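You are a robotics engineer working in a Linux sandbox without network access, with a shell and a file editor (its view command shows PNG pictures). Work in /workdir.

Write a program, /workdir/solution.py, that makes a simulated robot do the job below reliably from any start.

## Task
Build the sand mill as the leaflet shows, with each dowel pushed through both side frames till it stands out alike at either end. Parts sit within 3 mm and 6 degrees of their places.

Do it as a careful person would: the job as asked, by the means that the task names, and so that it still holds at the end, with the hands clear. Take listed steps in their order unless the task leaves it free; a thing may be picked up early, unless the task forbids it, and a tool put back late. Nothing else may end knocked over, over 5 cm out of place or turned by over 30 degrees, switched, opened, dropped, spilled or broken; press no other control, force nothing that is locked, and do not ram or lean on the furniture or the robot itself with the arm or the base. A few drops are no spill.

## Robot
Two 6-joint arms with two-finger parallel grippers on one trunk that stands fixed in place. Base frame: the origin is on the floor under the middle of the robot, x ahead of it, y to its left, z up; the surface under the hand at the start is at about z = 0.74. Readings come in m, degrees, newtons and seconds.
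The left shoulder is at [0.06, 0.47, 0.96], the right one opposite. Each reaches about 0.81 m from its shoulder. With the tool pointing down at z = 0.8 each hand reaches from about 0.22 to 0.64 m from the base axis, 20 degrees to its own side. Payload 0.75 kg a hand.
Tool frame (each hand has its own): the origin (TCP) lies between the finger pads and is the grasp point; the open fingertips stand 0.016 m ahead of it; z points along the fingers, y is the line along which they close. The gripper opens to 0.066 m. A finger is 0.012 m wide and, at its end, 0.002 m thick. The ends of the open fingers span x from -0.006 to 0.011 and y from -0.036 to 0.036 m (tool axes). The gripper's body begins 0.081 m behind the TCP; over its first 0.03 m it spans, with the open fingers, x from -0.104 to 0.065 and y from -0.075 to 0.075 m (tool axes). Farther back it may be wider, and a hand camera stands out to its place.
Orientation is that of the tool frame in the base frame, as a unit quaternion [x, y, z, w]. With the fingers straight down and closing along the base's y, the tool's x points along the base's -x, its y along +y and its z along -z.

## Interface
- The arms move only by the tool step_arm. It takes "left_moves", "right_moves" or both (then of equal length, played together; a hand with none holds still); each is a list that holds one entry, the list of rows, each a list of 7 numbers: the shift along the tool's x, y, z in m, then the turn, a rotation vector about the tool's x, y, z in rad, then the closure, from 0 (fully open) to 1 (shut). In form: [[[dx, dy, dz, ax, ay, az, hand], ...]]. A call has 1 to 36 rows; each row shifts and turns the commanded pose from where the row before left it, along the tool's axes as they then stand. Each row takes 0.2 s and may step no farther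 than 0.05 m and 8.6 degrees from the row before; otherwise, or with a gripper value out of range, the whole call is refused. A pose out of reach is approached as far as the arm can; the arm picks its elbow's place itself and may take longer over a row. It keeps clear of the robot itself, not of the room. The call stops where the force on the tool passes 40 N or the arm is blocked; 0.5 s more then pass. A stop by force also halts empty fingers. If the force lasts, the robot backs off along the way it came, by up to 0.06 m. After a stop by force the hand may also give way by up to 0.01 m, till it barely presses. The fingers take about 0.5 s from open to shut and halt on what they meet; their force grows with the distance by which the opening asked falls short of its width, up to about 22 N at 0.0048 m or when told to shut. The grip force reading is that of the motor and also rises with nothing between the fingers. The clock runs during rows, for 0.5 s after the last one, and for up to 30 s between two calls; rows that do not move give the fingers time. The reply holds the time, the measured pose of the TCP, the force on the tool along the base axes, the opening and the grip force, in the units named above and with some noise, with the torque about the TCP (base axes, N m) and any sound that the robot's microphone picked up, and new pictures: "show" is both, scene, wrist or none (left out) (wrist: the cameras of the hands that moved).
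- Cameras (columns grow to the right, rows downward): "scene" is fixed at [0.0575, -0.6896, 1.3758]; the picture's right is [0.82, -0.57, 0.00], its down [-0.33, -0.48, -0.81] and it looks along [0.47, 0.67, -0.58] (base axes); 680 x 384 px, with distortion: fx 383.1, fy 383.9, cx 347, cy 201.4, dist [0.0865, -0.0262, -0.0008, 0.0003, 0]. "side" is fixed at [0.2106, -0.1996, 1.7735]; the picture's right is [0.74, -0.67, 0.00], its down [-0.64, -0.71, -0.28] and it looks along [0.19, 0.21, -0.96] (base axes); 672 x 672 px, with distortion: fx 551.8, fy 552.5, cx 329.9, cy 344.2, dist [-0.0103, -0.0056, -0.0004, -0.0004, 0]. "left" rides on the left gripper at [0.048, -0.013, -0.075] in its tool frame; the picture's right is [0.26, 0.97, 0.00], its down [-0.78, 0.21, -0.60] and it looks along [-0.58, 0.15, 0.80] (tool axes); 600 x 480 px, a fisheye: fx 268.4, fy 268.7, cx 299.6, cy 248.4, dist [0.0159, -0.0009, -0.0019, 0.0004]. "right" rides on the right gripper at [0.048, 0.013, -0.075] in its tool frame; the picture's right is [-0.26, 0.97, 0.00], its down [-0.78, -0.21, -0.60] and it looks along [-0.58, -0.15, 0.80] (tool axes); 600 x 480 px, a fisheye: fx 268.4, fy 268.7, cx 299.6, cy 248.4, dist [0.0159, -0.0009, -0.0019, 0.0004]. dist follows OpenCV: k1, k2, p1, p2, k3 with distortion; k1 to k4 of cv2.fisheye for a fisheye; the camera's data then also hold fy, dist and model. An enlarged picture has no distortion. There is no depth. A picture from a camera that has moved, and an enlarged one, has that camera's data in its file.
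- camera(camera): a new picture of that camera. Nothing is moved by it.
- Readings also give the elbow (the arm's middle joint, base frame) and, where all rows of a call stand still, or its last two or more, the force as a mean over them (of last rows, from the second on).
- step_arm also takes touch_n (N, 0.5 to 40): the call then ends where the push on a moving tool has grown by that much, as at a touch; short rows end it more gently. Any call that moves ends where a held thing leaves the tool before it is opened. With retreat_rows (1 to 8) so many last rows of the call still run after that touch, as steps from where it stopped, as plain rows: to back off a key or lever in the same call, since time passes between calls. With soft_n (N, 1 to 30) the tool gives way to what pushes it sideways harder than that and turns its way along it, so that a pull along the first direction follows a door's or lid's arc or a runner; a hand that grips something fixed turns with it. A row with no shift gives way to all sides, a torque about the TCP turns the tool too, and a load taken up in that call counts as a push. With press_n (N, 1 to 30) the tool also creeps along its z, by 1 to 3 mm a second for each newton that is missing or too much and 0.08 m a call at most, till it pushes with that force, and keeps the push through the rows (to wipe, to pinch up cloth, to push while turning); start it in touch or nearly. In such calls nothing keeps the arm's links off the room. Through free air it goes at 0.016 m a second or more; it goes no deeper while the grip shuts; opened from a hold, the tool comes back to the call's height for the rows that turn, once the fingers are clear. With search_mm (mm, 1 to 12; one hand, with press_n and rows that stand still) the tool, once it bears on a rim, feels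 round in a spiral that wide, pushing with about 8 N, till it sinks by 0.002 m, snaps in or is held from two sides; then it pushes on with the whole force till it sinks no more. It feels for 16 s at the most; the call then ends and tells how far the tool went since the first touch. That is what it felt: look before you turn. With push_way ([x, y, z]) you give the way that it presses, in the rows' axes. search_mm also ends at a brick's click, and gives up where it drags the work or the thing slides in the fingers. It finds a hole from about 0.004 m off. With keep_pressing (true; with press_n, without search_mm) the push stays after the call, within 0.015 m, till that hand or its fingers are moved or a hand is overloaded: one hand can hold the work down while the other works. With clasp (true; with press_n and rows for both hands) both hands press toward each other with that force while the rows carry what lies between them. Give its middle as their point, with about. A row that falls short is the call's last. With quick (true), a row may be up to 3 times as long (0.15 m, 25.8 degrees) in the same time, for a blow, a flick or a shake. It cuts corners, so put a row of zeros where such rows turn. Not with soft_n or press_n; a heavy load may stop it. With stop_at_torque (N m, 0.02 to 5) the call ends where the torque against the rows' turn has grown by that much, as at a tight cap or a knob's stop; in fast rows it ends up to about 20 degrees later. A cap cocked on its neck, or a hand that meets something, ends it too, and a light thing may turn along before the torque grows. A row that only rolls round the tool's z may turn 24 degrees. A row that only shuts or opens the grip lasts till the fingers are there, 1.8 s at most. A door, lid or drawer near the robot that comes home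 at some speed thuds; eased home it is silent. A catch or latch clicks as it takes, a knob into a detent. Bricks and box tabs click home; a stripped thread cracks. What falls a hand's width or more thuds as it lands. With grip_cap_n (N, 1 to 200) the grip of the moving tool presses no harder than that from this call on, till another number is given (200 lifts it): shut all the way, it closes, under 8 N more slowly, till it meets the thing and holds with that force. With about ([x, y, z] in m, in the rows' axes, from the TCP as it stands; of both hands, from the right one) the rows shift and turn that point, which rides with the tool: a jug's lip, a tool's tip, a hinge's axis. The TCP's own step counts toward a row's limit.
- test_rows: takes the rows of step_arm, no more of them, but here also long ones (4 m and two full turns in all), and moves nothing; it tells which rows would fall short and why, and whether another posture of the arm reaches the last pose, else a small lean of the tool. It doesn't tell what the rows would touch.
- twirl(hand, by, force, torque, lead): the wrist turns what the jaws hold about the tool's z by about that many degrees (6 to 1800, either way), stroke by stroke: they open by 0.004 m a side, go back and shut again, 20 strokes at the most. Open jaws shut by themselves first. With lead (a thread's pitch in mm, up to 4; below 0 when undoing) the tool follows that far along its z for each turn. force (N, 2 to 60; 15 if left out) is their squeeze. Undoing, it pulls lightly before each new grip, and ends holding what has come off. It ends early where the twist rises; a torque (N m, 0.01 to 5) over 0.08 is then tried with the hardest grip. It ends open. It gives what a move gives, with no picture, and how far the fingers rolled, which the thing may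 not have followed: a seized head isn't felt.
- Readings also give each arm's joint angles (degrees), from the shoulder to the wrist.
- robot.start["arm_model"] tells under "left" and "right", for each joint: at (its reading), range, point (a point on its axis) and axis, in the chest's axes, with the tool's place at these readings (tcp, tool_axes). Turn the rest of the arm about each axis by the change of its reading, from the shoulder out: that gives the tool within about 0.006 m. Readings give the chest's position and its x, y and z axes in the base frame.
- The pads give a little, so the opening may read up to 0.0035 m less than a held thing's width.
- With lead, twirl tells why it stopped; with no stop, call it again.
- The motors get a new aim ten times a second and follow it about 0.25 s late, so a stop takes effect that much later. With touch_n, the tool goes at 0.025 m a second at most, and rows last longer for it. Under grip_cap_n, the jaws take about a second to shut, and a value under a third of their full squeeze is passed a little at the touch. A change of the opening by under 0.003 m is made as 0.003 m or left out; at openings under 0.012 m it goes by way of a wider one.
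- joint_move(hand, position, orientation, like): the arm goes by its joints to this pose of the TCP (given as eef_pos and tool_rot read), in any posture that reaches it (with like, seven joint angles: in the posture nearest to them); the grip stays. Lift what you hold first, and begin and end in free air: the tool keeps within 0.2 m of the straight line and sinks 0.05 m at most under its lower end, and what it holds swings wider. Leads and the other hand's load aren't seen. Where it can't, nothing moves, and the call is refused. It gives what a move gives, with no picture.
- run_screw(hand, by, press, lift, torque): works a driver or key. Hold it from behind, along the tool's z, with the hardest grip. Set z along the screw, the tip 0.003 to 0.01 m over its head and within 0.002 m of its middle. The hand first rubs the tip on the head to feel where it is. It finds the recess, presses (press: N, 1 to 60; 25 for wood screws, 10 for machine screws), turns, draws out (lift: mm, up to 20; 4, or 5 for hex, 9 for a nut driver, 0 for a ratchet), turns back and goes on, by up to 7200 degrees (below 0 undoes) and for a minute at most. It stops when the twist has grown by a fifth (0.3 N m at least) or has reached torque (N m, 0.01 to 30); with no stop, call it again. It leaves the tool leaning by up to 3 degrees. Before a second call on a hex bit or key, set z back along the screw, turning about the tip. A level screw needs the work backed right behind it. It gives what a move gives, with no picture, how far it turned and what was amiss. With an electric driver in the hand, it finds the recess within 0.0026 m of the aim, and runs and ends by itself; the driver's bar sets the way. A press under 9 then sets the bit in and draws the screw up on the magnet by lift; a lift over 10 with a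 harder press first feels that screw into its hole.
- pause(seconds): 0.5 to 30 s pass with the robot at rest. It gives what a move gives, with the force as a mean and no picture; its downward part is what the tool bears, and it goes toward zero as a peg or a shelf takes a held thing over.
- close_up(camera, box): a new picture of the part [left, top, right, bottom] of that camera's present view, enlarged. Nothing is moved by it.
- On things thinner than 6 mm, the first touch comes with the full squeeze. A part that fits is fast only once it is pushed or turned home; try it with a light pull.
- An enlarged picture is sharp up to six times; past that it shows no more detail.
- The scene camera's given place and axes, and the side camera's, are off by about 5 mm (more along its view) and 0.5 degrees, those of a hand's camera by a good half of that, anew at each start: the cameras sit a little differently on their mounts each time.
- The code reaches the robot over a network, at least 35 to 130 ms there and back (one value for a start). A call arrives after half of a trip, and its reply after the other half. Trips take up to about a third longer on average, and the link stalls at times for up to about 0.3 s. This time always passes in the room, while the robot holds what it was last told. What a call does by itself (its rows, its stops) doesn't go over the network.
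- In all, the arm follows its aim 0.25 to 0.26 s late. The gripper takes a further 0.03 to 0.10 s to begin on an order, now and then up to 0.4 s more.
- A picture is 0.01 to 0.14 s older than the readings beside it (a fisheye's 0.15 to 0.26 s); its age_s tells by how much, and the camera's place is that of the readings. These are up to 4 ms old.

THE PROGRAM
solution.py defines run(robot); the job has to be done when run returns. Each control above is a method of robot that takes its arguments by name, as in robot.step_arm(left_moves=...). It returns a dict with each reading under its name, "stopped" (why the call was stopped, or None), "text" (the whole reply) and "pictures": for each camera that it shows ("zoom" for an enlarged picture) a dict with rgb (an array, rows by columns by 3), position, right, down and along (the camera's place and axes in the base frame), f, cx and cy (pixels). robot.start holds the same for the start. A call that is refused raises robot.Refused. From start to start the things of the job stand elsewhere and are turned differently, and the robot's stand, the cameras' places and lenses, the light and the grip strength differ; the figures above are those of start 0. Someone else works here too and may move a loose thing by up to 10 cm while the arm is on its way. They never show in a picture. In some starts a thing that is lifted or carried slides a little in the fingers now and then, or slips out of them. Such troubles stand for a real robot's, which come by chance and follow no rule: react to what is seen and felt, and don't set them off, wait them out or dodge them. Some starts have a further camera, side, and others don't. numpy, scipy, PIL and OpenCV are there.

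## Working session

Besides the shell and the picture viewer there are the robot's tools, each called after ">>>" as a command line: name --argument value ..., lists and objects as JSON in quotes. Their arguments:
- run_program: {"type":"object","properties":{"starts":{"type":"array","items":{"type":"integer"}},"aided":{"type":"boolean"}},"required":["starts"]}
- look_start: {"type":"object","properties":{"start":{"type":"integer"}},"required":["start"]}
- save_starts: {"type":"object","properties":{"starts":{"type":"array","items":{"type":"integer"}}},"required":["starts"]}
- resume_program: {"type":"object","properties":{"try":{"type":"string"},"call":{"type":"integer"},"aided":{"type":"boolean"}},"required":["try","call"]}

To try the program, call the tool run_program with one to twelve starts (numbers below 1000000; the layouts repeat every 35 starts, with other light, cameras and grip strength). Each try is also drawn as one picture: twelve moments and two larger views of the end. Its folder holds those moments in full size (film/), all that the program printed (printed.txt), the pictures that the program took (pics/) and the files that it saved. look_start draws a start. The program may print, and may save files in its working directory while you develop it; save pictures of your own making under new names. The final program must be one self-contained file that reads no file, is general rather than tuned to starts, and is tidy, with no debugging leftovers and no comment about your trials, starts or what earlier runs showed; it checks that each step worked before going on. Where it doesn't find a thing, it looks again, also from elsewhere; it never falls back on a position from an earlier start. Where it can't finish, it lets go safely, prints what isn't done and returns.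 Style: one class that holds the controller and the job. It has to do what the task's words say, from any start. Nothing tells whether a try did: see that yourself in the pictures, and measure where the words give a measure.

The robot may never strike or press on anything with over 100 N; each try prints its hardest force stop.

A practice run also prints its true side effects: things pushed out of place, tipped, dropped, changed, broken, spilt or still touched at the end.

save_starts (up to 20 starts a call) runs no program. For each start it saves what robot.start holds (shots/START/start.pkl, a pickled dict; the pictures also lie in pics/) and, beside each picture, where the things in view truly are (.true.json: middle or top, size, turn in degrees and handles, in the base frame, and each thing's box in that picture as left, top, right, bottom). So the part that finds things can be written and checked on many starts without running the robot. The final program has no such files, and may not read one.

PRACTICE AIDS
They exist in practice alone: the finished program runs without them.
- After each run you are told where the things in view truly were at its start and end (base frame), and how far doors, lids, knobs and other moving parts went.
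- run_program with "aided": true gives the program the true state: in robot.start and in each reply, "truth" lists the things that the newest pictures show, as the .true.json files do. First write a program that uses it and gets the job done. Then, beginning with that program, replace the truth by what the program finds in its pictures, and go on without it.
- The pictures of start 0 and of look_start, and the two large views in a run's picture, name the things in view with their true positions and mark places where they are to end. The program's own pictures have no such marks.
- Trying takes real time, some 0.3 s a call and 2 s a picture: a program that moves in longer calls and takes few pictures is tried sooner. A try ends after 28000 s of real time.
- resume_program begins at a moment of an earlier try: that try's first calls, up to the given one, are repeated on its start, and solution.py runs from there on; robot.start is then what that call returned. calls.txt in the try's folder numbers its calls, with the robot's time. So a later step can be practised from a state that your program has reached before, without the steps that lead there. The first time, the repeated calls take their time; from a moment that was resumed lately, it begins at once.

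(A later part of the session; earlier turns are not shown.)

```bash
cd /workdir && cat src/a_head.py src/b_shapes.py src/d_arm.py src/d_holds.py
```

```text
"""Builds the sand mill with two arms and their hand cameras.

Pictures are matched against models of the parts. One Kalman filter keeps the poses of all parts
together with the errors of both arms, so that each picture also calibrates the arm that took it.
"""
import cv2
import numpy as np
from scipy.sparse.csgraph import dijkstra
from scipy.spatial import ConvexHull
from scipy.spatial.transform import Rotation

cv2.setNumThreads(1)
MM = 1e-3
DEG = np.pi / 180
X, Y, Z = np.eye(3)
TABLE_TOP = 0.74


# ---------------------------------------------------------------- rigid motions
# Poses are 4 x 4 matrices; most of these functions also take stacks of them.

def spin(axis, angle):
    """The turn about axis 0, 1 or 2."""
    turn = np.zeros(np.shape(angle) + (3, 3))
    a, b = (axis + 1) % 3, (axis + 2) % 3
    turn[..., axis, axis] = 1
    turn[..., a, a] = turn[..., b, b] = np.cos(angle)
    turn[..., b, a] = np.sin(angle)
    turn[..., a, b] = -turn[..., b, a]
    return turn


def pose(place=(0, 0, 0), turn=np.eye(3)):
    T = np.zeros(np.broadcast_shapes(np.shape(place)[:-1], turn.shape[:-2]) + (4, 4))
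    T[..., :3, :3], T[..., :3, 3], T[..., 3, 3] = turn, place, 1
    return T


def shift(x=0, y=0, z=0):
    """A pure shift, given in millimetres."""
    return pose(np.stack(np.broadcast_arrays(x, y, z), -1) * MM)


def about(axis, degrees):
    return pose(turn=spin(axis, np.asarray(degrees) * DEG))


def inv(T):
    back = np.swapaxes(T[..., :3, :3], -1, -2)
    return pose(-(back @ T[..., :3, 3:])[..., 0], back)


def apply(T, points):
    moved = np.asarray(points) @ np.swapaxes(T[..., :3, :3], -1, -2)
    return moved + (T[..., :3, 3] if np.ndim(points) == 1 else T[..., None, :3, 3])


def exp(step):
    """The pose of a six-vector of shift and rotation vector."""
    return pose(step[..., :3], Rotation.from_rotvec(step[..., 3:]).as_matrix())


def log(T):
    return np.concatenate([T[..., :3, 3], Rotation.from_matrix(T[..., :3, :3]).as_rotvec()], -1)


def adjoint(T):
    """Maps a small motion given in T's own axes to the axes that T is given in."""
    A = np.zeros((6, 6))
    A[:3, :3] = A[3:, 3:] = T[:3, :3]
    A[:3, 3:] = np.cross(T[:3, 3], T[:3, :3].T).T
    return A


def norm(v):
    return np.sqrt(np.einsum("...i,...i", v, v))


def unit(v):
    return v / np.maximum(norm(v), 1e-12)[..., None]


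def spread(mm, degrees):
    """A six-by-six covariance from deviations of place and turn (one value or three each)."""
    return np.diag(np.r_[np.broadcast_to(mm, 3) * MM, np.broadcast_to(degrees, 3) * DEG] ** 2)


# ---------------------------------------------------------------- shapes of the parts
# Drawn in millimetres. A shape has samples of its edges (place, direction, and for each of the
# two faces that meet there its normal, width and material), cones for outlines that depend on
# the view, and convex solids for hiding and for clearance.

TABLE, TEAL, WOOD, BROWN, BLUE, YELLOW, RED, ORANGE, GREEN, WHITE, BEECH, END_GRAIN = range(12)
UPRIGHT = about(0, 90)


def edge_rows(points, along, face_a, face_b):
    columns = [points, along]
    for normal, width, material in (face_a, face_b):
        columns += [normal, [width], [material]]
    return np.hstack([np.broadcast_to(c, (len(points), np.shape(c)[-1])) for c in columns])


def straight_edge(a, b, face_a, face_b, gap=3.0):
    a, b = np.array(a, float), np.array(b, float)
    count = max(1, round(np.linalg.norm(b - a) / gap))
    share = (np.arange(count)[:, None] + 1) / (count + 1)
    return edge_rows(a + share * (b - a), unit(b - a), face_a, face_b)


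def round_edge(centre, radius, face_a, face_b, count=24):
    """A circle about z; each face's normal is given as (outward, upward)."""
    angle = (np.arange(count) + 0.5) * 2 * np.pi / count
    out = np.c_[np.cos(angle), np.sin(angle), 0 * angle]
    faces = [(unit(out * n[0] + Z * n[1]), w, m) for n, w, m in (face_a, face_b)]
    return edge_rows(centre + radius * out, np.cross(Z, out), *faces)


def cut_edges(path, levels, depth, face, side, width=10, gap=3.0):
    """Edges of a flat part along a path that has the material on its left; levels: (z, facing)."""
    rows = []
    for a, b in zip(path, path[1:]):
        out = unit(np.array([b[1] - a[1], a[0] - b[0], 0.0]))
        for z, facing in levels:
            rows.append(straight_edge((*a, z), (*b, z), (Z * facing, width, face), (out, depth, side), gap))
    return rows


def outline(x0, x1, y0, y1, radius=0):
    if not radius:
        return [(x0, y0), (x1, y0), (x1, y1), (x0, y1), (x0, y0)]
    corners = [(x1 - radius, y0 + radius), (x1 - radius, y1 - radius),
               (x0 + radius, y1 - radius), (x0 + radius, y0 + radius)]
    path = [(x + radius * np.cos(a), y + radius * np.sin(a))
            for k, (x, y) in enumerate(corners) for a in (90 * k + np.arange(-90, 1, 30)) * DEG]
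    return path + path[:1]


def window(x0, x1, y0, y1):
    return outline(x0, x1, y0, y1)[::-1]


def block(x0, x1, y0, y1, z0, z1):
    return np.array([(x, y, z) for x in (x0, x1) for y in (y0, y1) for z in (z0, z1)], float)


def turned(*profile, sides=12):
    return np.array([(r * np.cos(a), r * np.sin(a), z)
                     for r, z in profile for a in np.arange(sides) * 2 * np.pi / sides])


def solid(corners):
    """A convex body in metres, as its corners, its planes and a ball around it."""
    planes = np.unique(ConvexHull(corners).equations.round(7), axis=0)
    middle = (corners.min(0) + corners.max(0)) / 2
    return {"corners": corners, "planes": planes, "middle": middle,
            "radius": np.linalg.norm(corners - middle, axis=1).max()}


def shape(rows, solids, cones=(), stand=np.eye(4), bulk=None, rounded=False):
    """Bulk is what others have to keep clear of: one box or cylinder around each of these bodies."""
    edges = np.vstack(rows) if rows else np.zeros((0, 16))
    for first in (0, 3, 6, 11):
        edges[:, first:first + 3] = edges[:, first:first + 3] @ stand[:3, :3].T
    edges[:, [0, 1, 2, 9, 14]] *= MM
    middles, sizes, points = [], [], []
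    for corners in bulk or solids:
        middle, half = (corners.max(0) + corners.min(0)) / 2, np.ptp(corners, axis=0) / 2
        grid = np.stack(np.meshgrid(*[np.linspace(-1, 1, 2 + int(h / 11)) for h in half]), -1).reshape(-1, 3)
        grid = grid[np.abs(grid).max(1) == 1]
        if rounded:
            grid[:, :2] = unit(grid[:, :2]) * np.abs(grid[:, :2]).max(1, keepdims=True)
        middles.append(middle)
        sizes.append([*half, half[0] * rounded])
        points.append(middle + grid * half)
    return {"edges": edges, "cones": cones, "turned": rounded, "stand": stand,
            "solids": [solid(apply(stand, s) * MM) for s in solids],
            "boxes": stand @ pose(np.array(middles) * MM), "sizes": np.array(sizes) * MM,
            "points": apply(stand, np.vstack(points) * MM)}


def base_shape():
    rim = outline(-102, 102, -56, 56, 10)
    rows = cut_edges(rim, [(0, 1)], 18, TEAL, BROWN, gap=5) + cut_edges(rim, [(-18, -1)], 18, WOOD, BROWN, gap=10)
    rows += cut_edges(window(-54.6, 54.6, -19.6, 19.6), [(0, 1)], 12, TEAL, BROWN, gap=4)
    for x in (-74, 74):
        for y in (-25, 25):
            rows += cut_edges(window(x - 12.15, x + 12.15, y - 3.15, y + 3.15), [(0, 1)], 6, TEAL, BROWN)
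    walls = [(-100, 100, 19.6, 55), (-100, 100, -55, -19.6), (54.6, 101, -50, 50), (-101, -54.6, -50, 50)]
    return shape(rows, [block(*w, -18, 0) for w in walls] + [block(-55, 55, -20, 20, -18, -12)])


def tray_shape():
    rim = outline(-54, 54, -19, 19)
    rows = cut_edges(rim, [(26.5, 1)], 26, WHITE, WHITE, width=2.5) + cut_edges(rim, [(1, -1)], 26, WHITE, WHITE, gap=6)
    rows += cut_edges(window(-51.4, 51.4, -16.4, 16.4), [(26.5, 1)], 24, WHITE, WHITE, width=2.5, gap=5)
    rows += [straight_edge((x, y, 0), (x, y, 27), (X * np.sign(x), 30, WHITE), (Y * np.sign(y), 30, WHITE))
             for x, y in rim[:4]]
    walls = [(-54, 54, 16.5, 19), (-54, 54, -19, -16.5), (51.5, 54, -19, 19), (-54, -51.5, -19, 19)]
    return shape(rows, [block(*w, 0, 27) for w in walls] + [block(-54, 54, -19, 19, 0, 2.5)])


def frame_shape():
    paths = [[(-86, 161), (-86, 140), (-90, 140), (-90, 0), (-86, 0), (-86, -6)],
             [(-62, -6), (-62, 0), (62, 0), (62, -6)],
             [(86, -6), (86, 0), (90, 0), (90, 140), (86, 140), (86, 161)],
             [(62, 161), (62, 140), (58, 140), (58, 66), (-2, 66), (-2, 106), (-58, 106),
              (-58, 140), (-62, 140), (-62, 161)],
             window(-58, 58, 16, 36), window(-58, -14, 48, 76)]
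    rows = [r for path in paths for r in cut_edges(path, [(3, 1), (-3, -1)], 6, WOOD, BROWN, gap=4)]
    solids = [block(-58, 58, 0, 16, -3, 3), block(-58, 58, 36, 48, -3, 3), block(-14, 58, 48, 66, -3, 3),
              block(-14, -2, 66, 76, -3, 3), block(-58, -2, 76, 106, -3, 3)]
    for x, height in HOLES.values():
        rows += [round_edge((x, height, 3 * s), 5.15, ((0, s), 6, WOOD), ((-1, 0), 6, BROWN), 16) for s in (1, -1)]
    for x in (-74, 74):
        solids += [block(x - 16, x + 16, 0, 140, -3, 3),
                   np.vstack([block(x - 12, x + 12, -6, 161, -3, 3), block(x - 9, x + 9, -11, 167, -1, 1)])]
        for end, up in ((167.2, 1), (-11.5, -1)):
            rows += [straight_edge((x - 9, end, s), (x + 9, end, s), (unit(Z * 3 * s + Y * up), 6, WOOD),
                                   (Y * up, 2, WOOD)) for s in (1, -1)]
    return shape(rows, solids, stand=UPRIGHT)


def deck_shape():
    pad = outline(54, 94, -36, 36, 5)
    half = [(54, -27)] + pad[12:16] + pad[:12] + [(54, 27), (-54, 27)]
    rows = []
    for s in (1, -1):
        path = [(s * x, s * y) for x, y in half]
        rows += cut_edges(path, [(6, 1)], 6, BLUE, BROWN, gap=4) + cut_edges(path, [(0, -1)], 6, WOOD, BROWN, gap=8)
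        for y in (-25, 25):
            rows += cut_edges(window(74 * s - 12.2, 74 * s + 12.2, y - 3.2, y + 3.2), [(6, 1)], 6, BLUE, BROWN, 7)
    rows.append(round_edge((-14, 0, 6), 17.2, ((0, 1), 9, BLUE), ((-1, 0), 6, BROWN), 32))
    pieces = [(-55, 55, 17, 27), (-55, 55, -27, -17), (-55, -29, -17, 17), (1, 55, -17, 17), (55, 93, -35, 35), (-93, -55, -35, 35)]
    return shape(rows, [block(*piece, 0, 6) for piece in pieces])


def turned_shape(profile, rims, material, solids, stand=np.eye(4), rows=(), bulk=None):
    """A part turned about z. The profile (radius, height) runs up its outside and down its inside."""
    materials = np.broadcast_to(material, len(profile) - 1)
    faces = [((z1 - z0, r0 - r1), np.hypot(r1 - r0, z1 - z0) + 8 * (r0 != r1 and z0 != z1), m)
             for (r0, z0), (r1, z1), m in zip(profile, profile[1:], materials)]
    rows = list(rows) + [round_edge((0, 0, profile[k][1]), profile[k][0], faces[k - 1], faces[k],
                                    max(20, int(1.6 * profile[k][0]))) for k in rims]
    cones = [(*a, *b, m) for a, b, m in zip(profile, profile[1:], materials) if b[1] > a[1] + 2]
    return shape(rows, solids, cones, stand, bulk, rounded=True)


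def dowel_shape():
    profile = [(0, -48), (3.4, -48), (5, -45.4), (5, 45.4), (3.4, 48), (0, 48)]
    materials = [END_GRAIN, END_GRAIN, BEECH, END_GRAIN, END_GRAIN]
    return turned_shape(profile, (1, 2, 3, 4), materials, [turned(*profile[1:5], sides=8)], UPRIGHT)


def hopper_shape():
    profile = [(0, 0), (16, 0), (17, 2), (17, 12), (20, 12), (27, 28), (27, 44), (24, 44), (24, 28)]
    return turned_shape(profile, (1, 6, 7), ORANGE, [turned(*profile[1:4]), turned(*profile[4:7], sides=16)])


def sieve_shape():
    profile = [(0, 0), (22.1, 0), (23.7, 2.5), (23.7, 7), (27, 7), (27, 21), (24, 21), (24, 9)]
    return turned_shape(profile, (1, 4, 5, 6), GREEN, [turned(*profile[1:4]), turned(*profile[4:6], sides=16)])


def wheel_shape(colour):
    """Eight paddles on a hub. The clear discs beside them hardly show in a picture."""
    rows, hub = [], turned((10, -20), (10, 20), sides=8)
    solids = [hub]
    for k in range(8):
        out, across = spin(2, 45 * k * DEG)[:, :2].T
        for s in (1, -1):
            flank, tip = (across * s, 15, colour), (out, 2, colour)
            inner, outer = 13 * out + 1.1 * s * across, 27.7 * out + 1.1 * s * across
            rows.append(straight_edge(outer - 17 * Z, outer + 17 * Z, flank, tip, 4))
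            rows += [straight_edge(inner + 17 * e * Z, outer + 17 * e * Z, flank, (e * Z, 2, colour), 4) for e in (1, -1)]
        solids.append(block(0, 27.7, -1.1, 1.1, -17, 17) @ spin(2, 45 * k * DEG).T)
    profile = [(5.5, -18), (7, -20), (10, -20), (10, 20), (7, 20), (5.5, 18)]
    wheel = turned_shape(profile, (1, 2, 3, 4), colour, solids, UPRIGHT, rows, [hub, turned((28, -19), (28, 19))])
    return dict(wheel, pane=np.array([17, 2, 28]) * MM)


def board_shape(length, width, thick, radius, height):
    rim = outline(-length / 2, length / 2, -width / 2, width / 2, radius)
    rows = cut_edges(rim, [(thick, 1), (0, -1)], thick, WOOD, BROWN, gap=6)
    return shape(rows, [block(1 - length / 2, length / 2 - 1, 1 - width / 2, width / 2 - 1, 0, thick)],
                 bulk=[block(-length / 2, length / 2, -width / 2, width / 2, 0, height)])


def rest_shape():
    """The dowels' rest: a board between two notched rails."""
    rails = [(-90, 90, 25, 31), (-90, 90, -31, -25)]
    return shape([], [block(-88, 88, -25, 25, 0, 4)] + [block(*rail, 0, 9) for rail in rails],
                 bulk=[block(-88, 88, -25, 25, 0, 4)] + [block(*rail, 0, 16) for rail in rails])


def leaflet_shape():
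    rows = cut_edges(outline(0, 350, -206.5, 206.5), [(0, 1)], 1, WHITE, WHITE, width=20, gap=12)
    return shape(rows, [block(0, 350, -206, 206, -30, 0)], stand=about(1, -43))


WHEELS = ("yellow", "red")
HOLES = {"low axle": (24, 54), "high axle": (-26, 94), "low pin": (74, 151.8), "high pin": (-74, 151.8)}
SHAPES = {"base": base_shape(), "tray": tray_shape(), "frame": frame_shape(), "deck": deck_shape(),
          "dowel": dowel_shape(), "hopper": hopper_shape(), "sieve": sieve_shape(),
          "yellow": wheel_shape(YELLOW), "red": wheel_shape(RED), "rack": board_shape(196, 96, 18, 8, 18),
          "cradle": board_shape(160, 60, 4, 5, 10), "rest": rest_shape(), "leaflet": leaflet_shape(),
          "prop": shape([], [block(-60, 60, -25, 25, 0, 11)])}


# ---------------------------------------------------------------- the arms

HANDS = ("left", "right")
OTHER = {"left": "right", "right": "left"}
SIDE = {"left": 1, "right": -1}
JOINT_SIGNS = {"left": np.array([-1, 1, 1, -1, 1, -1]), "right": np.ones(6)}
# The range that is used: inside the stops, and clear of a straight elbow and a straight wrist.
JOINT_LOW = np.array([-170, -99, 22, -170, 15, -170]) * DEG
JOINT_HIGH = np.array([170, 66, 170, 170, 121, 170]) * DEG
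UPPER_ARM, FOREARM, HAND = np.array([0.05955, 0, 0.3]), 0.3, 0.1997
FULL_OPENING = 66
COMPLIANCE = np.array([0.2, 0.165, 0.143, 0.5, 0.5, 0.5]) * DEG


def chain(q):
    """Each joint's axes, the elbow, the wrist and the tool's pose, all seen from the shoulder."""
    turns = [spin(2, q[..., 0])]
    for joint, axis in enumerate((1, 1, 2, 1, 2), 1):
        turns.append(turns[-1] @ spin(axis, q[..., joint]))
    elbow = turns[1] @ UPPER_ARM
    wrist = elbow + FOREARM * turns[2][..., 2]
    return turns, elbow, wrist, pose(wrist + HAND * turns[5][..., 2], turns[5])


def forward(q):
    return chain(q)[3]


def jacobian(q):
    """How the tool moves, in its own axes, with each joint."""
    turns, elbow, wrist, T = chain(q)
    axes = np.array([turn[:, axis] for turn, axis in zip(turns, (2, 1, 1, 2, 1, 2))])
    levers = T[:3, 3] - np.array([0 * elbow, 0 * elbow, elbow, wrist, wrist, wrist])
    return np.c_[np.cross(axes, levers) @ T[:3, :3], axes @ T[:3, :3]].T


def backward(T):
    """The posture for a pose of the tool; not a number where the arm is too short."""
    wrist = T[..., :3, 3] - HAND * T[..., :3, 2]
    upper, kink = norm(UPPER_ARM), np.arctan2(UPPER_ARM[0], UPPER_ARM[2])
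    cosine = (norm(wrist) ** 2 - upper ** 2 - FOREARM ** 2) / (2 * upper * FOREARM)
    bend = np.arccos(np.where(np.abs(cosine) < 1, cosine, np.nan))
    waist = np.arctan2(wrist[..., 1], wrist[..., 0])
    shoulder = (np.arctan2(norm(wrist[..., :2]), wrist[..., 2]) - kink
                - np.arctan2(FOREARM * np.sin(bend), upper + FOREARM * np.cos(bend)))
    M = spin(1, -shoulder - bend - kink) @ spin(2, -waist) @ T[..., :3, :3]
    return np.stack([waist, shoulder, bend + kink, np.arctan2(M[..., 1, 2], M[..., 0, 2]),
                     np.arccos(np.clip(M[..., 2, 2], -1, 1)), np.arctan2(M[..., 2, 1], -M[..., 2, 0])], -1)


def strain(q):
    """A cost that grows toward the ends of the joints' range; infinite beyond them."""
    room = np.nan_to_num(np.minimum(q - JOINT_LOW, JOINT_HIGH - q), nan=-1)
    near = np.maximum(1 - room / (np.array([20, 12, 25, 25, 20, 25]) * DEG), 0)
    return np.where(room.min(-1) < 0, np.inf, (near ** 2).sum(-1))


def aims_for(q, way):
    """The poses to ask for, so that the soft joints, which sag and stick, come to these postures going that way."""
    turns, elbow, wrist, T = chain(q)
    weights = ((elbow / 2, 7.8, 2), ((elbow + wrist) / 2, 6.9, 4), (0.55 * wrist + 0.45 * T[..., :3, 3], 7.8, 6))
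    torque = np.zeros(q.shape)
    for joint, (axis, pivot) in enumerate(((1, 0), (1, elbow), (2, wrist), (1, wrist)), 1):
        for place, weight, joints in weights:
            if joint < joints:
                torque[..., joint] -= weight * np.cross(turns[joint][..., axis], place - pivot)[..., 2]
    friction = (np.abs(torque) * [0, 0.118, 0.11, 0, 0, 0] + [0.16, 0.03, 0.03, 0.13, 0.2, 0.12]) * DEG
    return forward(q - torque * COMPLIANCE + way * friction)


def finger_section(depth):
    """Across a finger, that many millimetres behind its tip: x from and to, y from and to."""
    half, middle = np.interp(depth, (0, 66, 74), (5.5, 27.5, 19)), np.interp(depth, (0, 66), (3.5, 0.5))
    return middle - half, middle + half, 0.1 * min(depth, 66), np.interp(depth, (0, 49, 66), (2, 23.6, 25.5))


def finger_balls():
    balls = []
    for depth in (1.5, 5, 10, 16, 24, 34, 46, 60, 76):
        x0, x1, y0, y1 = finger_section(depth)
        radius = (y1 - y0) / 2
        count = 1 + int(np.ceil((x1 - x0 - 2 * radius) / (radius + 4)))
        balls += [(x, y0 + radius, 16 - depth, radius) for x in np.linspace(x0 + radius, x1 - radius, count)]
    return np.array(balls)


def finger_shape(sign):
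    depths = (0, 20, 49, 66, 88)
    return shape([], [np.vstack([block(*finger_section(d), 16 - d, 16 - d) for d in ends]) * [1, sign, 1]
                      for ends in zip(depths, depths[1:])])


def palm_shape(sign):
    return shape([], [block(-20, 20, -75, 75, -100, -73), block(47, 66, -10 - 13 * sign, 10 - 13 * sign, -95, -75),
                      block(-104, -55, -21, 21, -133, -90), block(-55, 0, -15, 15, -135, -105),
                      block(-30, 30, -32, 32, -220, -100)])


FINGER_BALLS = finger_balls()
FINGERS = {sign: finger_shape(sign) for sign in (1, -1)}
PALMS = {hand: palm_shape(SIDE[hand]) for hand in HANDS}
LINK = shape([], [block(-30, 45, -35, 35, -20, 300)])
FURNITURE = shape([], [block(100, 1100, -900, 900, 700, 740), block(-200, 172, -620, 620, 770, 835),
                       block(-40, 140, 380, 560, 835, 1000), block(-40, 140, -560, -380, 835, 1000)])
SITE = shape([], [block(-132, 132, -86, 86, -18, 170)])
UNKNOWN = shape([], [block(200, 1100, -900, 900, 500, 740)])


def hand_balls(hand, opening):
    """Balls (x, y, z, radius; tool axes, metres) that fill the gripper, opened that many millimetres."""
    finger = FINGER_BALLS + [0, opening / 2, 0, 0]
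    palm = [(x, y, -87, 16) for x in (-7, 7) for y in np.linspace(-62, 62, 7)]
    palm += [(x, y, z, 14) for x in (-91, -68) for y in (-9, 9) for z in (-103, -120)]
    palm += [(56, -13 * SIDE[hand], -85, 16), (33, 0, -88, 9), (-40, 0, -122, 17)]
    palm += [(0, 0, z, 36) for z in (-128, -165, -200)]
    return np.vstack([finger, finger * [1, -1, 1, 1], palm]) * MM


def box_gaps(points, boxes):
    """The distance of each point from the nearest of the boxes (negative inside)."""
    poses, sizes = boxes
    flat = points.reshape(-1, 3).astype(np.float32)
    low, high = flat.min(0), flat.max(0)
    reach = (np.abs(poses[:, :3, :3]) @ sizes[:, :3, None])[..., 0] + 0.08
    near = ((poses[:, :3, 3] + reach > low) & (poses[:, :3, 3] - reach < high)).all(1)
    gaps = np.full(len(flat), 0.08, np.float32)
    for back, (a, b, c, radius) in zip(inv(poses[near]).astype(np.float32), sizes[near].astype(np.float32)):
        x, y, z = np.abs(back[:3, :3] @ flat.T + back[:3, 3:])
        x, y, z = x - (a - radius), y - (b - radius), z - c
        side = np.hypot(np.maximum(x, 0), np.maximum(y, 0)) + np.minimum(np.maximum(x, y), 0) - radius
        np.minimum(gaps, np.hypot(np.maximum(side, 0), np.maximum(z, 0)) + np.minimum(np.maximum(side, z), 0), gaps)
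    return gaps.reshape(points.shape[:-1])


def boxes_of(shapes):
    return np.concatenate([T @ form["boxes"] for form, T in shapes]), np.concatenate([form["sizes"] for form, _ in shapes])


def hand_shapes(hand, tool, opening):
    return [*((FINGERS[s], tool @ shift(y=s * opening / 2)) for s in (1, -1)), (PALMS[hand], tool)]


def pace(path, speed=1.0):
    """The running length of a path of postures, in rows at that share of the full speed."""
    T = forward(path)
    steps = np.maximum(norm(np.diff(T[:, :3, 3], axis=0)) / 0.036, np.abs(np.diff(path, axis=0)).max(1) / (8 * DEG))
    steps = np.maximum(steps, norm(log(inv(T[:-1]) @ T[1:])[:, 3:]) / (7 * DEG))
    return np.r_[0, np.cumsum(steps)] / speed


def resample(path, lengths, at):
    return np.stack([np.interp(at, lengths, joint) for joint in path.T], -1)


def between(a, b, count):
    return a + np.linspace(0, 1, count)[:, None] * (b - a)


def straight(A, B, count):
    """Poses along the straight line from A to B."""
    share = np.linspace(0, 1, count)[:, None]
    turn = Rotation.from_rotvec(share * log(inv(A) @ B)[3:]).as_matrix()
    return pose(A[:3, 3] + share * (B - A)[:3, 3], A[:3, :3] @ turn)


def pointing(azimuth, tilt, roll):
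    """The tool leaning from straight down toward an azimuth; at roll 0 its camera is on the upper side."""
    return about(2, azimuth) @ about(1, -np.asarray(tilt)) @ about(0, 180) @ about(2, roll)


def backing(tool, line):
    """The vector along that line which leads back from the tool."""
    return line * -np.sign(tool[..., :3, 2] @ line)[..., None]


# ---------------------------------------------------------------- ways to hold the parts

ALL_ROUND = range(-165, 181, 15)
SLACK = 14


def pinches(points, closing, way, width, bite, tilts, cost=0.0, rolls=(0, 180)):
    """Holds that close along an axis on one of these points. The fingers come along the given way, or
    tilted about that axis, and their tips reach past the point by the bite."""
    axes = pose(turn=np.column_stack([np.cross(closing, way), closing, way]))
    pad = np.array([3.5, 0, 16 - bite])
    return [(shift(*point) @ axes @ about(1, tilt) @ about(2, roll) @ shift(*-pad), width, pad * MM, cost)
            for point in points for tilt in tilts for roll in rolls]


def hold_set(kind, holds, axis=None, flip=None):
    """Keeps the holds in which the hand is clear of the part. A round part has an axis; flip is an axis
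    about which half a turn leaves the part as it was."""
    own = boxes_of([(SHAPES[kind], np.eye(4))])
    kept = []
    for hold in holds:
        balls = hand_balls("left", min(hold[1] + SLACK, FULL_OPENING))
        if (box_gaps(apply(hold[0], balls[:, :3]), own) - balls[:, 3]).min() > 1.5 * MM:
            kept.append(hold)
    return dict(zip(("tool", "width", "pad", "cost"), map(np.array, zip(*kept))), axis=axis, flip=flip)


def symmetries(kind, step=10):
    holds = HOLDS[kind]
    turns = np.eye(4)[None] if holds["axis"] is None else about(holds["axis"], np.arange(0, 360, step))
    return turns if holds["flip"] is None else np.concatenate([turns, turns @ about(holds["flip"], 180)])


def wheel_holds(kind):
    return hold_set(kind, pinches([(0, 0, 22)], Y, -Z, 38, 6, [0], rolls=[0])
                    + pinches([(0, -16, 0)], X, Y, 56, 8, (0, 20, 40), 1), axis=1, flip=2)


def cup_holds(kind, height, bite):
    return hold_set(kind, pinches([(0, 0, height)], X, -Z, 54, bite, range(0, 181, 15)), axis=2)


# The dowel's first hold is the one that it is pushed in with: at its very end, the camera facing its tip.
HOLDS = {
    "base": hold_set("base", pinches([(0, 37.8, -5)], Y, -Z, 36.4, 4, range(-45, 46, 15))
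                     + pinches([(-25, 37.8, -5), (25, 37.8, -5)], Y, -Z, 36.4, 4, range(-45, 46, 15), 1.5)
                     + pinches([(78.3, 0, -5)], X, -Z, 47.4, 4, range(-45, 46, 15), 1.5), flip=2),
    "tray": hold_set("tray", pinches([(0, 0, 21)], Y, -Z, 38, 5, range(-60, 61, 15))
                     + pinches([(-32, 0, 21), (32, 0, 21)], Y, -Z, 38, 5, range(-60, 61, 30), 1)
                     + pinches([(52.7, 0, 23)], X, -Z, 2.6, 5, range(-45, 46, 15), 2)
                     + pinches([(-32, 0, 8), (32, 0, 8)], Y, Z, 38, 5, (-30, 0, 30), 1)
                     + pinches([(-32, 16, 13.5), (32, 16, 13.5)], Z, -Y, 27, 5, (-30, 0, 30), 1), flip=2),
    "frame": hold_set("frame", pinches([(-10, 0, 96)], Y, -Z, 6, 8, range(-30, 46, 15))
                      + pinches([(-42, 0, 96), (10, 0, 58)], Y, -Z, 6, 8, range(-30, 46, 15), 1)
                      + pinches([(-74, 0, 120), (74, 0, 120), (-74, 0, 60), (74, 0, 60)], Y, -Z, 6, 8, range(-90, 91, 45), 2)
                      + [hold for way in (Y, -Y) for hold in pinches([(5, 0, 51.5)], Z, way, 31, 1.5, (-20, 0, 20), 1)
                         + pinches([(74, 0, 90)], X, way, 32, 1.5, (-20, 0, 20), 2)]),
    "deck": hold_set("deck", pinches([(0, 0, 3)], Y, -Z, 54, 6, range(-45, 46, 15))
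                     + pinches([(-25, 0, 3), (25, 0, 3)], Y, -Z, 54, 6, range(-45, 46, 15), 1)
                     + pinches([(-14, 22, 3), (-14, -22, 3)], Y, -Z, 10.5, 4, (-20, 0, 20), 2)
                     + [hold for way in (Z, -Z) for hold in
                        pinches([(-28, 0, 3), (0, 0, 3), (28, 0, 3)], Y, way, 54, 1.5, (0,), 2)]),
    "dowel": hold_set("dowel", pinches([(0, -40.5, 0)], X, -Z, 10, 6.5, [57], rolls=[0])
                      + pinches([(0, 12, 0)], X, -Z, 10, 5, range(-30, 31, 15), 0.3)
                      + pinches([(0, 40, 0)], X, -Z, 10, 5, range(-30, 31, 15), 0.6)
                      + pinches([(0, 25, 0)], X, -Z, 10, 3, range(-30, 31, 15), 1), axis=1, flip=2),
    "yellow": wheel_holds("yellow"), "red": wheel_holds("red"),
    "hopper": cup_holds("hopper", 36, 6), "sieve": cup_holds("sieve", 14, 4)}
# The pose of the tool whose shut fingertips touch the middle of a dowel's end.
FINGERTIP = shift(y=-48) @ pose(turn=HOLDS["dowel"]["tool"][0, :3, :3]) @ shift(-8, 0, -16)
```

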